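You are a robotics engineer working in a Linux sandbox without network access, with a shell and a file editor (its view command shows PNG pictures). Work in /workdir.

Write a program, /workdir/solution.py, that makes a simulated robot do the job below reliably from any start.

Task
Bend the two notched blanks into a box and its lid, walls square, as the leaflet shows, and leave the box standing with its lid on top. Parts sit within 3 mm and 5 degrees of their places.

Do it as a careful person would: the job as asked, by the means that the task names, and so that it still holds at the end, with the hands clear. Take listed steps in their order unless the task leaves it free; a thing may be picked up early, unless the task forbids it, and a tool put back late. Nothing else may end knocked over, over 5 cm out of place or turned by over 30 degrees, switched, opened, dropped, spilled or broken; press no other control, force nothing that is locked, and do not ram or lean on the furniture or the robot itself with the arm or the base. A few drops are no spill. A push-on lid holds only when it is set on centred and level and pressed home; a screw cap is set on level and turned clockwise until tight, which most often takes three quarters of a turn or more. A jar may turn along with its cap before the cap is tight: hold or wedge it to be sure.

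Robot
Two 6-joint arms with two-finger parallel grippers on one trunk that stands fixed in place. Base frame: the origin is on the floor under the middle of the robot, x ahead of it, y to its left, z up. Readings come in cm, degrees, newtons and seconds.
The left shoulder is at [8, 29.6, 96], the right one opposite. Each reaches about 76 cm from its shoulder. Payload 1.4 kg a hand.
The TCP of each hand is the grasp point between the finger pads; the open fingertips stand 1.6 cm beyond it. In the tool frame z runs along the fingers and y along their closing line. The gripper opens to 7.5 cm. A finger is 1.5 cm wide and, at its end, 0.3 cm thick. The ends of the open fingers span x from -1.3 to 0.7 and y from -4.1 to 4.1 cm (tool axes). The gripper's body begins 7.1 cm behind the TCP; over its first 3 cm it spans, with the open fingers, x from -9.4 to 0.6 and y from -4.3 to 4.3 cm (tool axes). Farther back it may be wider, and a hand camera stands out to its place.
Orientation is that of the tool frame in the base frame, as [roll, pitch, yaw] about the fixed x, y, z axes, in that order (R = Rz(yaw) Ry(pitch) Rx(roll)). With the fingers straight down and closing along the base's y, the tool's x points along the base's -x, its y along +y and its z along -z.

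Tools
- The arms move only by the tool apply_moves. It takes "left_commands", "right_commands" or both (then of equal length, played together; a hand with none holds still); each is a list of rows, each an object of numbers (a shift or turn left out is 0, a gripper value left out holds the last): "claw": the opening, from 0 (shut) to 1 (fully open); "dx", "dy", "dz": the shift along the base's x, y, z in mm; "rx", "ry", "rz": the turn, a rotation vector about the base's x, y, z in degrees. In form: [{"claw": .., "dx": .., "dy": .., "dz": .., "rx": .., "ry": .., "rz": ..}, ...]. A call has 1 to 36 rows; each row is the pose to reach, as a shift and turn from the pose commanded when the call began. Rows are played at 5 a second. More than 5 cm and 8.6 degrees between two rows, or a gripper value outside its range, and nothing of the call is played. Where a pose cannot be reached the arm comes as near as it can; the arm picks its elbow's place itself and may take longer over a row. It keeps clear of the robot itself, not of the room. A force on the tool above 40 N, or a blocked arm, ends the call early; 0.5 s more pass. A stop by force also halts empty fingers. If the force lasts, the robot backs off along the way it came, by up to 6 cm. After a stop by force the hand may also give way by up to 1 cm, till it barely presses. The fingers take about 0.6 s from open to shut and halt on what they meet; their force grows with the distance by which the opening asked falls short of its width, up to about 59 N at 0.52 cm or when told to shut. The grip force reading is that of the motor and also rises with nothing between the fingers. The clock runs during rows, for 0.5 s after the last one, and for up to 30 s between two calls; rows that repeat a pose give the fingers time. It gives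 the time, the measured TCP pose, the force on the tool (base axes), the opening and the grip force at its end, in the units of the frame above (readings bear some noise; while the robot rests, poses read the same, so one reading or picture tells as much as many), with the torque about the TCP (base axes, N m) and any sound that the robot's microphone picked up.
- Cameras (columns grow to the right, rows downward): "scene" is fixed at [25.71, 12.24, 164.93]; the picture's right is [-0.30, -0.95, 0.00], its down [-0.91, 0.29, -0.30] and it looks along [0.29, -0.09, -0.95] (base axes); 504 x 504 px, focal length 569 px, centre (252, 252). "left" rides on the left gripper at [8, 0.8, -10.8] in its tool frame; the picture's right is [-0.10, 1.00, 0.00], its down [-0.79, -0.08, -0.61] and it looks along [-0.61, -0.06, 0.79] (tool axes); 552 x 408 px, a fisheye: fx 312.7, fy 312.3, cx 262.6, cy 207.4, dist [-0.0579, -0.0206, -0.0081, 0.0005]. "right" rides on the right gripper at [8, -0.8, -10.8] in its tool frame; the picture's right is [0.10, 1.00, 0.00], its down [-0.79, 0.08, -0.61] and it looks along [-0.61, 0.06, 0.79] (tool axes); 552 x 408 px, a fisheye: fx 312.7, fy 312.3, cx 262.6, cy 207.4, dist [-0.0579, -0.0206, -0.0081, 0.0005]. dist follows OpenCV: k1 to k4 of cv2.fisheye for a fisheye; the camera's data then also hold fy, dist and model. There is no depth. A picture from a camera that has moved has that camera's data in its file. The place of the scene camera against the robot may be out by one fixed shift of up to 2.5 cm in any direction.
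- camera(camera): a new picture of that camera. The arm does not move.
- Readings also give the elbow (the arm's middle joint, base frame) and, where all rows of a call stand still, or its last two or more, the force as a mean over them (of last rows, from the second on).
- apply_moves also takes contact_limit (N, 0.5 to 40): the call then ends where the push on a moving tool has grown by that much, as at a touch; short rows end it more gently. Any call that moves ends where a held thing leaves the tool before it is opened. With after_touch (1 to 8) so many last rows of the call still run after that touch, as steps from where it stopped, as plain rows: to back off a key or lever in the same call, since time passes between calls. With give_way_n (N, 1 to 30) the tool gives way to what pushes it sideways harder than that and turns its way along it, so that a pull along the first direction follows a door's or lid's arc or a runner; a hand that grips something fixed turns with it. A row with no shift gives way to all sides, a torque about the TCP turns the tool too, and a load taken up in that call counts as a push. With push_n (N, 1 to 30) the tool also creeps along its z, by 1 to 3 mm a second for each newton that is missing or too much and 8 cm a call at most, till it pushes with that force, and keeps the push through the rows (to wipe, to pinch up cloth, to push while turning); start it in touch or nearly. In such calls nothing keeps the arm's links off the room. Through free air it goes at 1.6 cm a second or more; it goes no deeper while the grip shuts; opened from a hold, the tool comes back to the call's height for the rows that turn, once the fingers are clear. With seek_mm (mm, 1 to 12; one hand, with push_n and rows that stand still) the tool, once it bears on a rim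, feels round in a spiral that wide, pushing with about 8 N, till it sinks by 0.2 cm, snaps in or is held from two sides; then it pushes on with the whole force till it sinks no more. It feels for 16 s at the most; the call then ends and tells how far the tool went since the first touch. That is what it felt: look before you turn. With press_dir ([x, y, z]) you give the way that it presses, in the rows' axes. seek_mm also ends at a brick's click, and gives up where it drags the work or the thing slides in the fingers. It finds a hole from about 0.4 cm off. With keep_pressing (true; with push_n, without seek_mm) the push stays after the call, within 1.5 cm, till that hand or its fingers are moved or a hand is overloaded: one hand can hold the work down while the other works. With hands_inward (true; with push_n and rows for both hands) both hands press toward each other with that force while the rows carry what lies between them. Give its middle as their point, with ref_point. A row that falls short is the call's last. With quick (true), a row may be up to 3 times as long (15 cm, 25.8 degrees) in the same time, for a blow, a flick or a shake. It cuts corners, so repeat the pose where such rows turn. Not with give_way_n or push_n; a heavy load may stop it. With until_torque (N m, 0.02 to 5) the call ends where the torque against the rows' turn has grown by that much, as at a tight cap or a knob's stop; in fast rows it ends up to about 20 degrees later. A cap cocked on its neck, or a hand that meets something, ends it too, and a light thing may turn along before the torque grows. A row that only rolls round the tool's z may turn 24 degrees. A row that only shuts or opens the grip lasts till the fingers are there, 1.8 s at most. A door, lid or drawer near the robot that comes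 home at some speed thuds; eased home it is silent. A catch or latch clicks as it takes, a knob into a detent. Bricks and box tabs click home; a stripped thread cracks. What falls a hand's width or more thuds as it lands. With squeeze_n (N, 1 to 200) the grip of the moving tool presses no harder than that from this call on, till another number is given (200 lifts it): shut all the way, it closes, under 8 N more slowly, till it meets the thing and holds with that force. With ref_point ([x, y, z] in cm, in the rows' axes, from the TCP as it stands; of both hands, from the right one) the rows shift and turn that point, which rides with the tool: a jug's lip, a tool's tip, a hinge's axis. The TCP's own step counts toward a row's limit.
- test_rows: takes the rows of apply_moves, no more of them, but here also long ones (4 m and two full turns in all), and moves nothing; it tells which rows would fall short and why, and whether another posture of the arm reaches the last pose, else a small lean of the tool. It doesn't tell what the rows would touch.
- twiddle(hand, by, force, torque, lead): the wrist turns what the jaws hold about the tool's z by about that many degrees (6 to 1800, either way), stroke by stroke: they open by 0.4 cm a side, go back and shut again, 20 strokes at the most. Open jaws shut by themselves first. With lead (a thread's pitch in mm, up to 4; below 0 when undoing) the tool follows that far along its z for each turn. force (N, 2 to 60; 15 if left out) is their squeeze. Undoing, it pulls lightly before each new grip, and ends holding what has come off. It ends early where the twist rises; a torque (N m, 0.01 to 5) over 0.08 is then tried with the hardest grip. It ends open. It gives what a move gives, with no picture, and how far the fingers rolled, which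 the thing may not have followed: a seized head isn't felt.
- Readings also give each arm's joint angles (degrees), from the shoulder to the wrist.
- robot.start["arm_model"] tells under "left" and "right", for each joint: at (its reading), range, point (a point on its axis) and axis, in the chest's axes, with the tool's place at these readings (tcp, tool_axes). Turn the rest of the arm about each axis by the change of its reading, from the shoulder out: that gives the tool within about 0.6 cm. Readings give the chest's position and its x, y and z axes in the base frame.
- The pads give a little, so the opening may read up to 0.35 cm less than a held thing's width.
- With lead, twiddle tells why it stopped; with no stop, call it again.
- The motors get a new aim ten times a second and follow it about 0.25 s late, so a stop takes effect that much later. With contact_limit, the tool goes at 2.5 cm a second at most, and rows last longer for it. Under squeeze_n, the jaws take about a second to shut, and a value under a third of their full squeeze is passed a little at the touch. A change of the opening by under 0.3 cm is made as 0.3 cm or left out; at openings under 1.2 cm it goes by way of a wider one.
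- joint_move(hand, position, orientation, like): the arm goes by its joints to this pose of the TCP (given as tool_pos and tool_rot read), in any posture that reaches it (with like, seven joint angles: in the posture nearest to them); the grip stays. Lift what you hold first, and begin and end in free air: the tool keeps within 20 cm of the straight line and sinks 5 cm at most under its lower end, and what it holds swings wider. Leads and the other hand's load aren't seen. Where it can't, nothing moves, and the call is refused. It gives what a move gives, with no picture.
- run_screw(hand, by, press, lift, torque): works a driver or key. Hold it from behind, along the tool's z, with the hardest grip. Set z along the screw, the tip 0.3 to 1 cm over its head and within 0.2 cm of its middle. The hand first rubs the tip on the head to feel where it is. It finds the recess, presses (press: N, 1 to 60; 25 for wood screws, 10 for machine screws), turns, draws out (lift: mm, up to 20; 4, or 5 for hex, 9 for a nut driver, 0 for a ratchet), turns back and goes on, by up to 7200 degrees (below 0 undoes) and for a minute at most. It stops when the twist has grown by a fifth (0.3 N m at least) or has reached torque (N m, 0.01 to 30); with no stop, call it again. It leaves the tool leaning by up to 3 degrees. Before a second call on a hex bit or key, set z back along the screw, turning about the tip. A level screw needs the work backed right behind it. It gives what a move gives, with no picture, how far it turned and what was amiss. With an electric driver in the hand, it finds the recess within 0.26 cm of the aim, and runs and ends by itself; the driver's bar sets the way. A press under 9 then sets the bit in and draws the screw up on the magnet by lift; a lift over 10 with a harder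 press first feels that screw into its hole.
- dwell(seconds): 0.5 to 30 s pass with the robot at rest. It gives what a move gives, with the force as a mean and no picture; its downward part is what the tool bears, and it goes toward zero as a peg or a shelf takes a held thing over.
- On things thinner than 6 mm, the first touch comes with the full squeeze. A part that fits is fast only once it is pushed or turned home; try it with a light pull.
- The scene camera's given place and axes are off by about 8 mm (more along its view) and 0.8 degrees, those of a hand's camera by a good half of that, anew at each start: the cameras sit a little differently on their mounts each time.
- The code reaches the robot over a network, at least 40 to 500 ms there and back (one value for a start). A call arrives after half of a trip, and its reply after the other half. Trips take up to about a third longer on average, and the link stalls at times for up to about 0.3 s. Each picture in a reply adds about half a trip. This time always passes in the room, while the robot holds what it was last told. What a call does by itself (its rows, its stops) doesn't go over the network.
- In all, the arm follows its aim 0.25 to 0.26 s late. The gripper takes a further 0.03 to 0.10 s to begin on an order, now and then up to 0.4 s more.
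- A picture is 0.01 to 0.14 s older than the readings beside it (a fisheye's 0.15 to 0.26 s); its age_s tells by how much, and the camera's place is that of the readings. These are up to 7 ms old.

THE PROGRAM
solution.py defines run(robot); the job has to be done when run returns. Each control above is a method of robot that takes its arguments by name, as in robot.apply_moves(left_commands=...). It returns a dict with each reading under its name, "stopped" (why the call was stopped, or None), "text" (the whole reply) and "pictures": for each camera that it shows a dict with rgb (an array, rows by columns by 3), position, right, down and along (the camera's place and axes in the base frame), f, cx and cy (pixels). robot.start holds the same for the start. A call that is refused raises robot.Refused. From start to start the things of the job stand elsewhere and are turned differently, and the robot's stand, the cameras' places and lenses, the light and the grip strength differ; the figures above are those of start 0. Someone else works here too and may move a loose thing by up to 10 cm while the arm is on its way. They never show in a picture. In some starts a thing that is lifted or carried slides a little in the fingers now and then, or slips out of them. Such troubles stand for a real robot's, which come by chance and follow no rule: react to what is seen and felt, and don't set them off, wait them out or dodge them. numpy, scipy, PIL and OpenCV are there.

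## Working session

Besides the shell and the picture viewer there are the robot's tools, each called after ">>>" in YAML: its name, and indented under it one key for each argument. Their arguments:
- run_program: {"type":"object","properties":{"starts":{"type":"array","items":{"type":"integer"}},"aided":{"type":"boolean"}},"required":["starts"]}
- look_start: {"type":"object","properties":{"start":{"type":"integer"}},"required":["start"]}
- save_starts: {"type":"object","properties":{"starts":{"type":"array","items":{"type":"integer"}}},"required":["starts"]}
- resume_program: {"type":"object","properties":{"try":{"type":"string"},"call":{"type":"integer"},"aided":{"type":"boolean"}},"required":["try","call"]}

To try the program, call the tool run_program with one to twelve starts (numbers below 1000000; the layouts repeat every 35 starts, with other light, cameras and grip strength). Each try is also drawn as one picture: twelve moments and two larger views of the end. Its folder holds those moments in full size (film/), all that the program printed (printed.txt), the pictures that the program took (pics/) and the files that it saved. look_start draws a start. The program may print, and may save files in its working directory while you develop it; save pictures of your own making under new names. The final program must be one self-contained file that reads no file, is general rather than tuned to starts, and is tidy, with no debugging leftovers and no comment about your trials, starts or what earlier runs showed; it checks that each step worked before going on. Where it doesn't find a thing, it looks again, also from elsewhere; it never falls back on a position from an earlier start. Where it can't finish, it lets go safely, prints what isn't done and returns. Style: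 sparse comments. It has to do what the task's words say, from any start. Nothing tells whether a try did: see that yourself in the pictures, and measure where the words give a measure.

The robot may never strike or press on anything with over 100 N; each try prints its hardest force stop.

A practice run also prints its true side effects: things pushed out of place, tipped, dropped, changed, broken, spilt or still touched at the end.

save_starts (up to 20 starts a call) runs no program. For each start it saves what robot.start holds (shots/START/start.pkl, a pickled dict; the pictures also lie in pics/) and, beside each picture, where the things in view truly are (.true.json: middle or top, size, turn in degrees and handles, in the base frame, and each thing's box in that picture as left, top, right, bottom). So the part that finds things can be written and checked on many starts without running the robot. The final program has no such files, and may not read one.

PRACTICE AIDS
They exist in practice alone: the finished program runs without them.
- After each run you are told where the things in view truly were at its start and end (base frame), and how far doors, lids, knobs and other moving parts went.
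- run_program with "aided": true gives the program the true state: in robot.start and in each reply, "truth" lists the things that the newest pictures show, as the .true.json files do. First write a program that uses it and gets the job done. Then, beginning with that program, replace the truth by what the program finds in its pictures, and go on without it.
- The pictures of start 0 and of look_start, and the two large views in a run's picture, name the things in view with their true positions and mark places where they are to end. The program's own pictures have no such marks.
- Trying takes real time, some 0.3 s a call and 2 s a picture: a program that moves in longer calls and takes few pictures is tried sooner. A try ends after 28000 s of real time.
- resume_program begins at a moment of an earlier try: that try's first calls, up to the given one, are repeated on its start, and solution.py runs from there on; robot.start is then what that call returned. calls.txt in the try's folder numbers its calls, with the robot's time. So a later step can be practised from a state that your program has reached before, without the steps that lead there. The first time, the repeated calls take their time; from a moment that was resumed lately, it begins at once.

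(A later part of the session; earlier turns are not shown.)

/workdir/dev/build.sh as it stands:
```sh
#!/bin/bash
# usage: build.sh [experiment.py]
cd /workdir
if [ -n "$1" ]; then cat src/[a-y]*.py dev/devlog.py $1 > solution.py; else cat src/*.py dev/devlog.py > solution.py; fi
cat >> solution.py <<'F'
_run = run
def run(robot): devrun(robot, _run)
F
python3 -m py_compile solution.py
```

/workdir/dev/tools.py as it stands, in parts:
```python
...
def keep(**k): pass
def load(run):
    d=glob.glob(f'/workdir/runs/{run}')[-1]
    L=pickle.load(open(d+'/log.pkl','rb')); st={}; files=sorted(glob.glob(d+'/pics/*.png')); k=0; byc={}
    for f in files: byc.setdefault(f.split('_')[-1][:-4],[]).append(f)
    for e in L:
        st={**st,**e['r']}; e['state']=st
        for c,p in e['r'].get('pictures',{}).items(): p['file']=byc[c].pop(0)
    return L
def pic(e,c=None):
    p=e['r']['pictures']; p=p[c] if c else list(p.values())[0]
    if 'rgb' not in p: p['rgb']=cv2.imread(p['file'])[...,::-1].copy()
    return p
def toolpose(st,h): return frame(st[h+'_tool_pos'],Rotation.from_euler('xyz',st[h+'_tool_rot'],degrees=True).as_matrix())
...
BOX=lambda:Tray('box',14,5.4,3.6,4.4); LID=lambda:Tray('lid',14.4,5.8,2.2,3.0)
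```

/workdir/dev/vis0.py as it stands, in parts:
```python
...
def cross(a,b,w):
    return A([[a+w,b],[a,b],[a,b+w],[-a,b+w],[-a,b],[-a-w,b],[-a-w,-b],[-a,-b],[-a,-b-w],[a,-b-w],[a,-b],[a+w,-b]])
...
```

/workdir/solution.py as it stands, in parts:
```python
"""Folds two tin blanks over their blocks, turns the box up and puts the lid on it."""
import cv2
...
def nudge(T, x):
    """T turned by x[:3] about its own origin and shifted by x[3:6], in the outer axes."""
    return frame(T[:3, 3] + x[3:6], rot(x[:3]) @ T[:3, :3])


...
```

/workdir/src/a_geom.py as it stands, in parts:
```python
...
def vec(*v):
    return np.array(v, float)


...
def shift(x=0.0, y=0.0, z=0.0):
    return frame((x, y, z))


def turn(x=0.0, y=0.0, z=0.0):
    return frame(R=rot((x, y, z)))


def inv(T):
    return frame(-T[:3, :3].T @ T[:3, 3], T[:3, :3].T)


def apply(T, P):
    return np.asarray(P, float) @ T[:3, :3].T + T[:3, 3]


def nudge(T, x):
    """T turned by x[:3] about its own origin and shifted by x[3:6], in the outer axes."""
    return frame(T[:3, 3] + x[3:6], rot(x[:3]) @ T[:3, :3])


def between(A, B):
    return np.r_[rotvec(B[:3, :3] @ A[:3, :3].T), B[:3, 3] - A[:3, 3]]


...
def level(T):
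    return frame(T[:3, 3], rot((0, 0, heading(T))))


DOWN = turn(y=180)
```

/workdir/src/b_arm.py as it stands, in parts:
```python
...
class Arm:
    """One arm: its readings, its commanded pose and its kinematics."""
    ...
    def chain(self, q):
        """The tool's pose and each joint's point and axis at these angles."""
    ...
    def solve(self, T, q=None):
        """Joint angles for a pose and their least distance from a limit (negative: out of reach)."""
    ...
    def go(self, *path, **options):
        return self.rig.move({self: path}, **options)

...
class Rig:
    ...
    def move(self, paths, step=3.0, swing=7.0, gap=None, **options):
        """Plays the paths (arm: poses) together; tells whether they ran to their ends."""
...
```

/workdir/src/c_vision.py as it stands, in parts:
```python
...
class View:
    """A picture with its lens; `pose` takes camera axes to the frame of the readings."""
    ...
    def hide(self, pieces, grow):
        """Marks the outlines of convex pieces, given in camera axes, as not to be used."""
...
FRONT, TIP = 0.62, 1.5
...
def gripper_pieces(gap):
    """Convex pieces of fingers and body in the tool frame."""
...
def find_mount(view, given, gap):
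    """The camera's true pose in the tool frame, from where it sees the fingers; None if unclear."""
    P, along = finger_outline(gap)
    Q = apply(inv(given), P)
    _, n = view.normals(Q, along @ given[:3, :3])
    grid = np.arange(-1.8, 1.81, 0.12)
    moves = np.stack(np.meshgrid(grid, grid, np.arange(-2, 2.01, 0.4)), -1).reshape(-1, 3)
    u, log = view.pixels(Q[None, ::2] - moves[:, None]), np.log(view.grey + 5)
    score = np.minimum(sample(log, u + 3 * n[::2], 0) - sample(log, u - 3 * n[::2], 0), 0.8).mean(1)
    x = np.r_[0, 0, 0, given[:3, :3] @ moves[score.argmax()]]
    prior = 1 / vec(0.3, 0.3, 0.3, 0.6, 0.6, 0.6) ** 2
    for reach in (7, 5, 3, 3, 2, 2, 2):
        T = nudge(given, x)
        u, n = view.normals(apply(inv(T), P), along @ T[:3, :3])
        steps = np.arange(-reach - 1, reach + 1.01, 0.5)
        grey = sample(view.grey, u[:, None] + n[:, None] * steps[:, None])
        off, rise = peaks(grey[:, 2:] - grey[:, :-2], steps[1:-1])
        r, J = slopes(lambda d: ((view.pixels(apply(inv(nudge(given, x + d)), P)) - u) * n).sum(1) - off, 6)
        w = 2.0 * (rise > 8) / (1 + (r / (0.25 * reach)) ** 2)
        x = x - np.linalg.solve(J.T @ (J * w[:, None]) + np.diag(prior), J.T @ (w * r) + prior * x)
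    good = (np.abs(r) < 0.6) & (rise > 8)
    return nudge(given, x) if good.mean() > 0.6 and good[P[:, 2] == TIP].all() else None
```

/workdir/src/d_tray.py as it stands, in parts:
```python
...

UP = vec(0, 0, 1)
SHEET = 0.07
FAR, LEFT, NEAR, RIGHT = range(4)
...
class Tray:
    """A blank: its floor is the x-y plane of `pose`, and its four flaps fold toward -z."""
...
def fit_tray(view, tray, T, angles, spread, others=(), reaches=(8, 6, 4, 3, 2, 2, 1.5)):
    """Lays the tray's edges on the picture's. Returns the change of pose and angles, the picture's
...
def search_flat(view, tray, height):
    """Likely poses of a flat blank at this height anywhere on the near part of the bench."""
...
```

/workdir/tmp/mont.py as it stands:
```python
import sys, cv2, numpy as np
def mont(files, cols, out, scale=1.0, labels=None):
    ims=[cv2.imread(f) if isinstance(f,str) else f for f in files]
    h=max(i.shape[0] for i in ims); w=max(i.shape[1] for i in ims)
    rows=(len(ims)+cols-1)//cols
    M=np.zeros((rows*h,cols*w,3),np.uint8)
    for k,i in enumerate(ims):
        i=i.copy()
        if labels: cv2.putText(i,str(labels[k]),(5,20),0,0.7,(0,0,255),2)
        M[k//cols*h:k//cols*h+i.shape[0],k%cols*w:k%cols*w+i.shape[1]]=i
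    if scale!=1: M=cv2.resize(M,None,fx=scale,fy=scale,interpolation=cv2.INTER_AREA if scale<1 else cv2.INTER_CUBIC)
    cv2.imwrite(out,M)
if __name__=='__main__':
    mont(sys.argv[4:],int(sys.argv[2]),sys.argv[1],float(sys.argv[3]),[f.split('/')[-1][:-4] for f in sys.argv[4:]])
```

```bash
cd /workdir; cat > dev/e6.py <<'E'
def run(robot):
    g=Rig(robot); L,R=g.left,g.right
    park={h:shift(30,h.sign*40,98)@turn(y=-10)@DOWN for h in(L,R)}
    g.move({h:[shift(*h.aim[:2,3],98)@turn(y=-10)@DOWN,park[h]] for h in park})
    v=View(robot.camera(camera='scene')['pictures']['scene']); obj={}
    for tr,z in((Tray('box',14,5.4,3.6,4.4),80.45),(Tray('lid',14.4,5.8,2.2,3.0),79.05)):
        T=search_flat(v,tr,z)[0]; obj[tr.name]=T
    keep(obj=obj); rng=np.random.default_rng(int(obj['box'][0,3]*100))
    for h in(L,R):
        h.go(shift(36,h.sign*20,95)@turn(y=-10)@DOWN); h.go(h.aim,h.aim); robot.camera(camera=h.side); k=0
        while k<11:
            o=obj['box' if k<6 else 'lid']; p=o[:3,3]+rng.uniform([-7,-3,5],[2,3,9]); p[0]=min(p[0],47)
            T=shift(*p)@turn(z=rng.uniform(-40,40))@turn(x=-h.sign*rng.uniform(-10,35))@turn(y=rng.uniform(-45,10))@DOWN
            if h.solve(T)[1]<4: continue
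            h.go(T,T); robot.camera(camera=h.side); k+=1
        h.go(shift(36,h.sign*20,95)@turn(y=-10)@DOWN,park[h])
E
dev/build.sh dev/e6.py
```

```text
(no output)
```

>>> run_program:
  starts: [1,3,9,36,8,2]

```text
start 1: the program ran to its end; ended at 82 s after 54 calls; force stops 0; side effects: none; picture: runs/011_start1/film.png
truly, at the start (base frame, cm): 
truly, at the end (base frame, cm):

start 3: the program ran to its end; ended at 66 s after 54 calls; force stops 0; side effects: none; picture: runs/011_start3/film.png
truly, at the start (base frame, cm): 
truly, at the end (base frame, cm):

start 9: the program ran to its end; ended at 64 s after 54 calls; force stops 0; side effects: none; picture: runs/011_start9/film.png
truly, at the start (base frame, cm): 
truly, at the end (base frame, cm):

start 36: the program ran to its end; ended at 84 s after 54 calls; force stops 0; side effects: none; picture: runs/011_start36/film.png
truly, at the start (base frame, cm): 
truly, at the end (base frame, cm):

start 8: the program ran to its end; ended at 69 s after 54 calls; force stops 0; side effects: none; picture: runs/011_start8/film.png
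truly, at the start (base frame, cm): 
truly, at the end (base frame, cm):

start 2: the program ran to its end; ended at 77 s after 54 calls; force stops 0; side effects: none; picture: runs/011_start2/film.png
truly, at the start (base frame, cm): 
truly, at the end (base frame, cm):
```

```bash
cd /workdir; cat > tmp/a4.py <<'E'
exec(open('dev/tools.py').read())
out={}
for s in (1,3,9,36,8,2):
    L=load(f'011_start{s}'); obj=[e for e in L if 'keep' in e][0]['keep'][0]['obj']
    class Fake: start=L[0]['r']
    g=Rig(Fake); trs={'box':BOX(),'lid':LID()}
    sv=View(pic([e for e in L[1:] if e['r'].get('pictures')][0]))
    for n,tr in trs.items():
        x,I,q,c=fit_tray(sv,tr,obj[n],tr.angles,np.diag(vec(1,1,4,1,1,1,.1,.1,.1,.1)**2)); obj[n]=nudge(obj[n],x)
    for a in(g.left,g.right):
        E=[e for e in L[1:] if a.side in e['r'].get('pictures',{})]; ms=[]
        for e in E:
            v=View(pic(e)); given=inv(toolpose(e['state'],a.side))@v.pose; m=find_mount(v,given,7.5)
            if m is not None: ms.append(between(given,m))
        ms=np.array(ms); print(s,a.side,len(ms),np.median(ms,0),ms.std(0)); M=nudge(given,np.median(ms,0)); rec=[]
        for e in E:
            v=View(pic(e)); tp=toolpose(e['state'],a.side); v.pose=tp@M; v.hide([apply(inv(M),P) for P in gripper_pieces(7.5)],3)
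            for n,tr in trs.items():
                best=(0,0)
                for T in search_flat(v,tr,obj[n][2,3]):
                    if np.linalg.norm(T[:2,3]-obj[n][:2,3])>8: continue
                    S=np.diag(vec(4,4,4,1,1,1,.1,.1,.1,.1)**2)
                    x,I,q,c=fit_tray(v,tr,T,tr.angles,S)
                    T=nudge(T,x); x,I,q,c=fit_tray(v,tr,T,tr.angles,S*9,reaches=(3,2,2,1.5))
                    if q*c>best[0]*best[1]: best=(q,c,nudge(T,x),I[:6,:6])
                if best[0]>.85 and best[1]>90: rec.append(dict(n=n,tp=tp,q=a.solve(tp,np.array(e['state'][a.side+'_joint angles'])[a.used])[0],T=best[2],I=best[3]))
        a.rig=None; out[s,a.side]=dict(rec=rec,obj=obj,arm=a.__dict__)
pickle.dump(out,open('tmp/looks.pkl','wb'))
E
time python3 tmp/a4.py
cat > tmp/a5.py <<'E'
exec(open('dev/tools.py').read())
from scipy.optimize import least_squares
D=pickle.load(open('tmp/looks.pkl','rb'))
def models(a,r,x,kind):
    tp=r['tp']
    if kind=='const': return nudge(tp,x[:6])
    T=a.chain(r['q']+x[:6])[0]@inv(a.chain(r['q'])[0])@tp
    if kind=='joint': return T
    if kind=='joint+tool': return T@nudge(np.eye(4),x[6:12])
    if kind=='joint+base': return nudge(T,x[6:12])
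    if kind=='tool': return tp@nudge(np.eye(4),x[:6])
for kind in('const','joint','joint+tool','joint+base'):
  allr=[]
  for key,d in D.items():
    a=Arm.__new__(Arm); a.__dict__.update(d['arm']); rec=d['rec']
    def errs(x):
        o={n:d['obj'][n] for n in('box','lid')}
        o={n:shift(*x[12+4*i:15+4*i])@level(o[n])@turn(z=x[15+4*i]) for i,n in enumerate(o)}
        return [(r,models(a,r,x,kind),o[r['n']]) for r in rec]
    W=[]
    for r in rec:
        G=np.eye(6); k=r['T'][:3,3]-r['tp'][:3,3]; G[3:,:3]=-np.radians(np.cross(np.eye(3),k)).T*-1
        C=np.linalg.inv(r['I'])+G@np.diag(vec(.3,.3,.3,.1,.1,.1)**2)@G.T; W.append(np.linalg.cholesky(np.linalg.inv(C)).T)
    def f(x): return np.concatenate([w@between(o,T@inv(r['tp'])@r['T']) for w,(r,T,o) in zip(W,errs(x))]+[x[:12]/4])
    s=least_squares(f,np.zeros(20),loss='soft_l1')
    e=np.array([between(T,o@inv(r['T'])@r['tp']) for r,T,o in errs(s.x) if np.linalg.norm(r['T'][:3,3]-r['tp'][:3,3])<15]); allr.append(e)
    if kind=='joint' or kind=='const': print(key,len(rec),'cost %.0f'%s.cost,s.x[:6],'obj',s.x[12:16],np.sqrt((e**2).mean(0)))
  print('==',kind,np.sqrt((np.vstack(allr)**2).mean(0)),np.median(np.abs(np.vstack(allr)),0))
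E
python3 tmp/a5.py
```

```text
1 left 5 [-0.02  0.1  -0.02 -0.56 -0.14 -0.08] [0.02 0.02 0.03 0.05 0.04 0.03]
1 right 4 [ 0.02  0.03 -0.01  0.32  0.05  0.21] [0.03 0.05 0.05 0.01 0.04 0.03]
3 left 6 [-0.02 -0.42 -0.01  0.33  0.11 -1.26] [0.03 0.07 0.03 0.03 0.02 0.03]
3 right 2 [-0.14  0.13  0.15 -0.39  0.21  0.13] [0.02 0.03 0.06 0.01 0.02 0.03]
9 left 3 [ 0.09  0.48 -0.08  0.4   0.07 -0.06] [0.02 0.08 0.02 0.04 0.03 0.01]
9 right 1 [-0.47  0.15  0.21 -0.34  0.33  1.37] [0. 0. 0. 0. 0. 0.]
36 left 7 [-0.73  0.08  0.22 -0.3  -0.29  0.33] [0.04 0.06 0.03 0.03 0.04 0.03]
36 right 2 [-0.4   0.45  0.24  0.23 -0.33 -0.23] [0.07 0.06 0.02 0.04 0.02 0.01]
8 left 4 [ 0.06  0.17 -0.06  0.89  0.06 -0.32] [0.04 0.01 0.01 0.02 0.03 0.02]
8 right 5 [-0.35  0.14  0.22  0.02 -0.29 -0.14] [0.04 0.05 0.01 0.03 0.01 0.02]
2 left 2 [-0.12 -0.09 -0.17  0.64  0.09 -0.99] [0.04 0.05 0.05 0.02 0.   0.01]
2 right 4 [-0.15  0.58 -0.04  0.34  0.16 -0.02] [0.11 0.07 0.03 0.02 0.03 0.02]
(1, 'left') 8 cost 52 [ 3.05  2.13 -1.09  0.    0.   -0.  ] obj [-0.32 -2.2   0.52 -1.59] [0.59 0.22 0.04 0.09 0.12 0.2 ]
(1, 'right') 15 cost 63 [ 1.76  1.08 -1.26  0.   -0.    0.  ] obj [-0.05 -0.98  0.56 -1.41] [0.69 0.35 0.61 0.05 0.13 0.23]
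(3, 'left') 16 cost 147 [ 1.29  2.82 -3.34  0.    0.    0.  ] obj [ 1.7  -0.25 -0.23 -0.15] [1.31 1.06 0.34 0.21 0.42 0.37]
(3, 'right') 19 cost 87 [ 2.21  0.08 -4.49 -0.   -0.   -0.  ] obj [ 1.81  0.17 -0.5  -0.9 ] [0.94 0.89 0.55 0.14 0.16 0.1 ]
(9, 'left') 19 cost 19 [ 0.14 -0.84  0.14 -0.    0.    0.  ] obj [ 1.1  -1.88 -0.31  0.35] [0.23 0.17 0.1  0.1  0.1  0.07]
(9, 'right') 11 cost 104 [-4.12 -0.18  2.33 -0.    0.   -0.  ] obj [ 0.73 -0.75  0.95  1.45] [1.15 0.68 0.59 0.16 0.26 0.41]
(36, 'left') 6 cost 28 [ 2.77  2.66 -0.94  0.   -0.    0.  ] obj [ 0.64 -2.9   1.15 -1.42] [0.42 0.4  0.15 0.18 0.19 0.17]
(36, 'right') 10 cost 400 [ 1.69  1.32 -1.77 -0.   -0.    0.  ] obj [ 0.96 -1.81  1.03 -1.66] [0.48 0.21 1.   0.16 0.07 0.27]
(8, 'left') 10 cost 54 [-0.89  3.26 -0.12 -0.    0.   -0.  ] obj [ 0.6  -0.92  0.42 -0.22] [1.08 0.14 0.46 0.03 0.36 0.52]
(8, 'right') 15 cost 40 [ 1.36  0.   -2.2   0.   -0.   -0.  ] obj [ 0.75 -0.29  0.36 -0.37] [0.39 0.74 0.3  0.11 0.11 0.08]
(2, 'left') 17 cost 84 [-2.25 -2.31  0.66  0.    0.    0.  ] obj [ 0.44  2.83 -0.26  2.05] [0.33 0.43 0.16 0.13 0.18 0.3 ]
(2, 'right') 16 cost 83 [ 0.13 -3.83  0.84 -0.   -0.    0.  ] obj [ 0.57  1.15 -0.21  0.07] [0.3  0.93 0.39 0.12 0.1  0.44]
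== const [0.75 0.64 0.44 0.13 0.21 0.29] [0.35 0.35 0.21 0.09 0.11 0.1 ]
(1, 'left') 8 cost 29 [-8.24  0.18  1.02  2.44  1.34 -0.3 ] obj [ 1.02  4.78 -0.01  7.67] [0.3  0.26 0.13 0.03 0.04 0.06]
(1, 'right') 15 cost 28 [-0.33  1.06 -0.35 -0.41 -1.95  0.92] obj [-0.16 -0.57  0.1  -0.71] [0.37 0.25 0.28 0.04 0.1  0.12]
(3, 'left') 16 cost 30 [ 1.46 -0.57  1.31  2.92 -0.43 -3.62] obj [-0.28 -0.63 -0.25 -1.76] [0.54 0.35 0.17 0.08 0.08 0.14]
(3, 'right') 19 cost 37 [ 0.8   0.67 -2.88  1.63 -0.27  4.05] obj [1.24 1.39 0.38 0.99] [0.23 0.22 0.17 0.1  0.14 0.09]
(9, 'left') 19 cost 25 [-0.37  0.22  0.84 -1.73  0.25  0.04] obj [ 1.41 -1.58 -0.86  0.7 ] [0.42 0.19 0.13 0.08 0.09 0.07]
(9, 'right') 11 cost 60 [ 1.86  3.43 -2.76  1.83  1.74 -3.69] obj [-0.62 -0.19 -1.38  2.87] [0.59 0.35 0.09 0.14 0.16 0.42]
(36, 'left') 6 cost 9 [-0.31  0.31  0.87  2.6   1.37 -0.36] obj [-0.46 -1.62  0.71 -0.43] [0.42 0.25 0.19 0.08 0.07 0.09]
(36, 'right') 10 cost 373 [-15.84   1.03   0.81  -1.23  -1.98   1.28] obj [  9.94 -13.61   0.29 -16.31] [0.28 0.21 0.29 0.05 0.07 0.15]
(8, 'left') 10 cost 16 [-0.4   1.46 -0.61  2.09 -2.16 -0.15] obj [-0.23 -0.96 -0.28 -0.21] [0.19 0.3  0.15 0.03 0.1  0.22]
(8, 'right') 15 cost 33 [-0.06  1.68  0.05 -2.27 -0.36  1.72] obj [ 1.09  0.33 -0.82  0.49] [0.44 0.42 0.2  0.09 0.07 0.12]
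(2, 'left') 17 cost 56 [-1.42  0.66  0.55 -4.33 -0.39 -0.81] obj [ 2.06  2.64 -0.86  2.02] [0.27 0.41 0.17 0.11 0.08 0.07]
(2, 'right') 16 cost 23 [ 0.43 -0.29  0.64 -3.55  1.65 -1.88] obj [ 1.34  1.69 -0.22  0.84] [0.37 0.5  0.1  0.15 0.07 0.04]
== joint [0.4  0.33 0.18 0.1  0.1  0.17] [0.25 0.18 0.11 0.05 0.05 0.07]
== joint+tool [0.36 0.3  0.19 0.08 0.09 0.14] [0.26 0.17 0.12 0.04 0.04 0.05]
== joint+base [0.32 0.28 0.16 0.09 0.1  0.15] [0.14 0.14 0.1  0.05 0.05 0.06]
real	3m32.785s
user	3m55.689s
sys	0m1.395s
```

```bash
cd /workdir; python3 - <<'E'
import pickle
L=pickle.load(open('runs/008_start14/log.pkl','rb')); print(L[19]['r']['stopped'])
E
cat > src/a_geom.py <<'E'
"""Folds two tin blanks over their blocks, turns the box up and puts the lid on it."""
import cv2
import numpy as np
from scipy.ndimage import map_coordinates
from scipy.spatial.distance import cdist
from scipy.spatial.transform import Rotation

# Lengths are in cm, angles in degrees, poses are 4 x 4 matrices. Most helpers also take stacks of them.


class Trouble(Exception):
    pass


def vec(*v):
    return np.array(v, float)


def norm(v):
    return np.linalg.norm(v, axis=-1)


def unit(v):
    return v / (norm(v)[..., None] + 1e-12)


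def rot(v):
    v = np.radians(np.asarray(v, float))
    K, t = np.cross(np.eye(3), unit(v)[..., None, :]), norm(v)[..., None, None]
    return np.eye(3) + np.sin(t) * K + (1 - np.cos(t)) * K @ K


def frame(p=(0, 0, 0), R=np.eye(3)):
    p = np.asarray(p, float)
    T = np.zeros(np.broadcast_shapes(p.shape[:-1], R.shape[:-2]) + (4, 4))
    T[..., :3, :3], T[..., :3, 3], T[..., 3, 3] = R, p, 1
    return T


def shift(x=0.0, y=0.0, z=0.0):
    return frame(np.stack(np.broadcast_arrays(x, y, z), -1))


def turn(x=0.0, y=0.0, z=0.0):
    return frame(R=rot(np.stack(np.broadcast_arrays(x, y, z), -1)))


inv = np.linalg.inv


def apply(T, P):
    P = np.asarray(P, float)
    if P.ndim == 1:
        return T[..., :3, :3] @ P + T[..., :3, 3]
    return P @ np.swapaxes(T[..., :3, :3], -1, -2) + T[..., None, :3, 3]


def nudge(T, x):
    """T turned by x[:3] about its own origin and shifted by x[3:6], in the outer axes."""
    return frame(T[..., :3, 3] + x[..., 3:6], rot(x[..., :3]) @ T[..., :3, :3])


def between(A, B):
    return np.r_[Rotation.from_matrix(B[:3, :3] @ A[:3, :3].T).as_rotvec(degrees=True), B[:3, 3] - A[:3, 3]]


def line(A, B, step=1.0):
    d = between(A, B)
    n = int(max(norm(d[3:]), norm(d[:3]) / 4) / step) + 1
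    return nudge(A, d * np.arange(1, n + 1)[:, None] / n)


def heading(T):
    return np.degrees(np.arctan2(T[1, 0], T[0, 0]))


def slant(T):
    return np.degrees(np.arccos(min(abs(T[2, 2]), 1)))


def lack(value, wanted):
    """0 where the value is as large as wanted, 1 where it is 0, and steeply more below."""
    return np.maximum(1 - value / wanted, 0) ** 2 + 30 * np.maximum(-value / wanted, 0)


UP = vec(0, 0, 1)
DOWN = turn(y=180)
E
cat > src/b_arm.py <<'E'


# ---------------------------------------------------------------- arms

STIFFNESS = vec(320, 320, 300, 13, 14, 10.4)  # of the motors, N m / rad
FLEX = 0.16  # what the links yield unread, as a share of what the motors yield
TIP_MIDDLE = vec(0.1, 0, 1.55)


class Arm:
    """One arm. `aim` is the commanded pose; `offsets` and `local` take readings to true poses."""

    def __init__(self, rig, side):
        self.rig, self.side = rig, side
        self.sign = 1 if side == "left" else -1
        model = rig.robot.start["arm_model"][side]
        used = norm(np.array(model["axis"])) > 0.5
        chest = frame(rig.state["chest position"], np.array(rig.state["chest axes"], float).T)
        self.zero = np.array(model["at"], float)[used]
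        self.limits = np.array(model["range"], float)[used]
        self.points = apply(chest, np.array(model["point"])[used])
        self.axes = unit(np.array(model["axis"], float)[used] @ chest[:3, :3].T)
        self.first = self.aim = self.seen_at = self.reading
        self.offsets, self.local = np.zeros(6), np.zeros(6)
        self.mount = self.load = None
        self.adrift = False

    @property
    def reading(self):
        s = self.rig.state
        R = Rotation.from_euler("xyz", s[self.side + "_tool_rot"], degrees=True).as_matrix()
        return frame(s[self.side + "_tool_pos"], R)

    @property
    def gap(self):
        return float(self.rig.state[self.side + "_finger_gap"])

    @property
    def joints(self):
        return self.solve(self.reading)[0] + self.offsets

    @property
    def pose(self):
        return nudge(self.chain(self.joints)[0], self.local)

    def chain(self, q):
        """The tool's pose and each joint's point and axis at these angles."""
        T, points, axes = frame(np.zeros(q.shape[:-1] + (3,))), [], []
        for i, (p, a) in enumerate(zip(self.points, self.axes)):
            points.append(apply(T, p))
            axes.append(T[..., :3, :3] @ a)
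            R = rot(a * (q[..., i, None] - self.zero[i]))
            T = T @ frame(p - R @ p, R)
        return T @ self.first, np.stack(points, -2), np.stack(axes, -2)

    def solve(self, T):
        """Joint angles for a pose, and their least distance from a limit (negative: out of reach)."""
        P, A = self.points, self.axes
        ahead, M = np.cross(A[1], UP), T @ inv(self.first)
        wrist = P[5] + A[5] * ((P[4] - P[5]) @ A[5])
        w = apply(M, wrist) - P[0]
        swing = np.angle((w @ ahead + 1j * (w @ A[1])) / ((wrist - P[0]) @ ahead + 1j * ((wrist - P[0]) @ A[1])))
        back = rot(UP * -np.degrees(swing)[..., None])
        R, w = back @ M[..., :3, :3], (back @ w[..., None])[..., 0]

        def flat(v):
            return v @ ahead + 1j * (v @ UP)

        pitch = -np.angle(flat(R @ A[5]) / flat(A[5]))
        yaw = (np.arcsin(np.clip(R @ A[5] @ A[1], -1, 1)) - np.arcsin(A[5] @ A[1])) * np.sign(np.cross(A[4], A[5]) @ A[1])
        rest = rot(A[4] * -np.degrees(yaw)[..., None]) @ rot(A[1] * -np.degrees(pitch)[..., None]) @ R @ A[4]
        roll = np.arctan2(rest @ np.cross(A[5], A[4]), rest @ A[4])
        upper, fore = flat(P[2] - P[1]), flat(P[3] - P[2])
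        span = flat(w) - flat(wrist - P[3]) * np.exp(-1j * pitch) - flat(P[1] - P[0])
        cosine = (abs(span) ** 2 - abs(upper) ** 2 - abs(fore) ** 2) / (2 * abs(upper) * abs(fore))
        bend = np.arccos(np.clip(cosine, -1, 1))
        elbow = bend + np.angle(fore / upper)
        lift = -np.angle(span / (upper + fore * np.exp(-1j * elbow)))
        q = self.zero + np.degrees(np.stack([swing * A[0, 2], lift, elbow, pitch - lift - elbow, yaw, roll], -1))
        q = (q + 180) % 360 - 180
        room = np.minimum(q - self.limits[:, 0], self.limits[:, 1] - q).min(-1)
        return q, np.minimum(room, np.where(cosine < 1, np.degrees(bend) - 20, -20 * cosine))

    def levers(self, q):
        """Each joint's torque per newton at the fingertips."""
        T, points, axes = self.chain(q)
        return np.cross(axes, apply(T, TIP_MIDDLE)[..., None, :] - points) / 100

    def yielding(self, q, force):
        """How far each joint's aim has to lead for the fingertips to push with this force."""
        return np.degrees((self.levers(q) * force[..., None, :]).sum(-1) / STIFFNESS) * (1 + FLEX)

    def pressing(self):
        """The true pose under load and the force that the fingertips push with."""
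        lead = self.solve(self.aim)[0] - self.solve(self.reading)[0]
        q, weight = self.joints - FLEX * lead, 1 / vec(1, 1.5, 1.5, 0.2, 0.15, 0.1)
        force = np.linalg.lstsq(self.levers(q) * weight[:, None], np.radians(lead) * STIFFNESS * weight, rcond=None)[0]
        return nudge(self.chain(q)[0], self.local), force

    def aims(self, T, force=None):
        """The poses to command for these true poses."""
        q = self.solve(nudge(T, -self.local))[0]
        return self.chain(q - self.offsets + (0 if force is None else self.yielding(q, force)))[0]

    def go(self, T, force=None, **options):
        return self.rig.move({self: self.aims(T, force).reshape(-1, 4, 4)}, **options)

    def slide(self, T, step=1.0, **options):
        """A straight move through free air."""
        return self.go(line(self.pose, T, step), **options)

    def settle(self, T, within=0.07, tries=3):
        """Moves on until the tool is there, as friction leaves it short of its aim."""
        for _ in range(tries):
            e = between(self.pose, T)
            if np.abs(e[3:]).max() < within and np.abs(e[:3]).max() < 8 * within:
                break
            self.rig.move({self: [nudge(self.aim, 0.8 * e)]})

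    def jaws(self, gap, **options):
        return self.rig.move({self: [self.aim] * 2}, gap=gap, **options)


class Rig:
    def __init__(self, robot):
        self.robot = robot
        self.state = dict(robot.start)
        self.left, self.right = self.arms = Arm(self, "left"), Arm(self, "right")

    def other(self, arm):
        return self.right if arm is self.left else self.left

    def move(self, paths, step=4.5, gap=None, **options):
        """Plays the paths (arm: aims) together; tells whether they ran to their ends."""
        plans = {}
        for arm, path in paths.items():
            plans[arm], last = [], arm.aim
            for T in path:
                d = between(last, T)
                n = int(max(norm(d[:3]) / 8, norm(d[3:]) / step)) + 1
                plans[arm] += [nudge(last, d * (i + 1) / n) for i in range(n)]
                last = T
        count = max(map(len, plans.values()))
        for first in range(0, count, 36):
            commands, ends = {}, {}
            for arm, plan in plans.items():
                rows = commands[arm.side + "_commands"] = []
                for i in range(first, min(first + 36, count)):
                    ends[arm] = plan[min(i, len(plan) - 1)]
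                    d = between(arm.aim, ends[arm]) * vec(1, 1, 1, 10, 10, 10)
                    rows.append(dict(zip(("rx", "ry", "rz", "dx", "dy", "dz"), d.tolist())))
                    if gap is not None:
                        rows[-1]["claw"] = float(np.clip(gap / 7.5, 0, 1))
            reply = self.robot.apply_moves(**commands, **options)
            self.state.update(reply)
            short = [arm for arm in plans if any(key.startswith(arm.side + " hand out of reach") for key in reply)]
            for arm in plans:
                halted = bool(reply["stopped"]) or arm in short
                arm.aim, arm.adrift = arm.reading if halted else ends[arm], arm.adrift or halted
            if reply["stopped"] or short:
                return False
        return True
E
python3 - <<'E'
s=open('/workdir/src/d_tray.py').read()
s=s.replace('UP = vec(0, 0, 1)\n','')
open('/workdir/src/d_tray.py','w').write(s)
s=open('/workdir/src/c_vision.py').read()
s=s.replace('''    return nudge(given, x) if good.mean() > 0.6 and good[P[:, 2] == TIP].all() else None''','''    tips = ((np.abs(r) < 1) & (rise > 6))[P[:, 2] == TIP].reshape(2, 3).sum(1)
    return nudge(given, x) if good.mean() > 0.55 and tips.min() >= 2 else None''')
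open('/workdir/src/c_vision.py','w').write(s)
E
cat > tmp/a6.py <<'E'
exec(open('dev/tools.py').read())
import time
for s in (0,1,18):
    d=pickle.load(open(f'shots/{s}/start.pkl','rb'))
    class Fake: start=d
    g=Rig(Fake)
    for a in g.arms:
        q=np.random.uniform([-80,0,40,-60,20,-110],[80,80,140,85,160,110],(1000,6)); t=time.time(); T=a.chain(q)[0]; q2,m=a.solve(T)
        e=np.abs(q2-q).max(1); print(np.percentile(e,[50,90,99]),np.abs(a.chain(q2)[0]-T)[:,:3,3].max(),time.time()-t,a.joints-a.zero)
E
python3 tmp/a6.py
```

```text
stopped in row 1 (left hand): the force on the tool passed its limit at 44 N (the readings are from after the stop); the commanded pose is now the measured one
[0.01 0.03 0.04] 0.009970870100829643 0.006505727767944336 [-0.  0. -0. -0. -0.  0.]
[0.01 0.02 0.03] 0.004519787502346162 0.00598454475402832 [-0. -0.  0. -0.  0.  0.]
[0.   0.   0.01] 0.00289781847051529 0.0058863162994384766 [ 0. -0.  0. -0.  0.  0.]
[0.01 0.03 0.04] 0.00977014284865163 0.006282806396484375 [-0. -0.  0.  0. -0. -0.]
[0.   0.01 0.02] 0.004512446477633603 0.00589752197265625 [-0. -0.  0. -0.  0. -0.]
[0.   0.01 0.02] 0.005215123112648712 0.005735158920288086 [ 0.  0. -0.  0. -0. -0.]
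```

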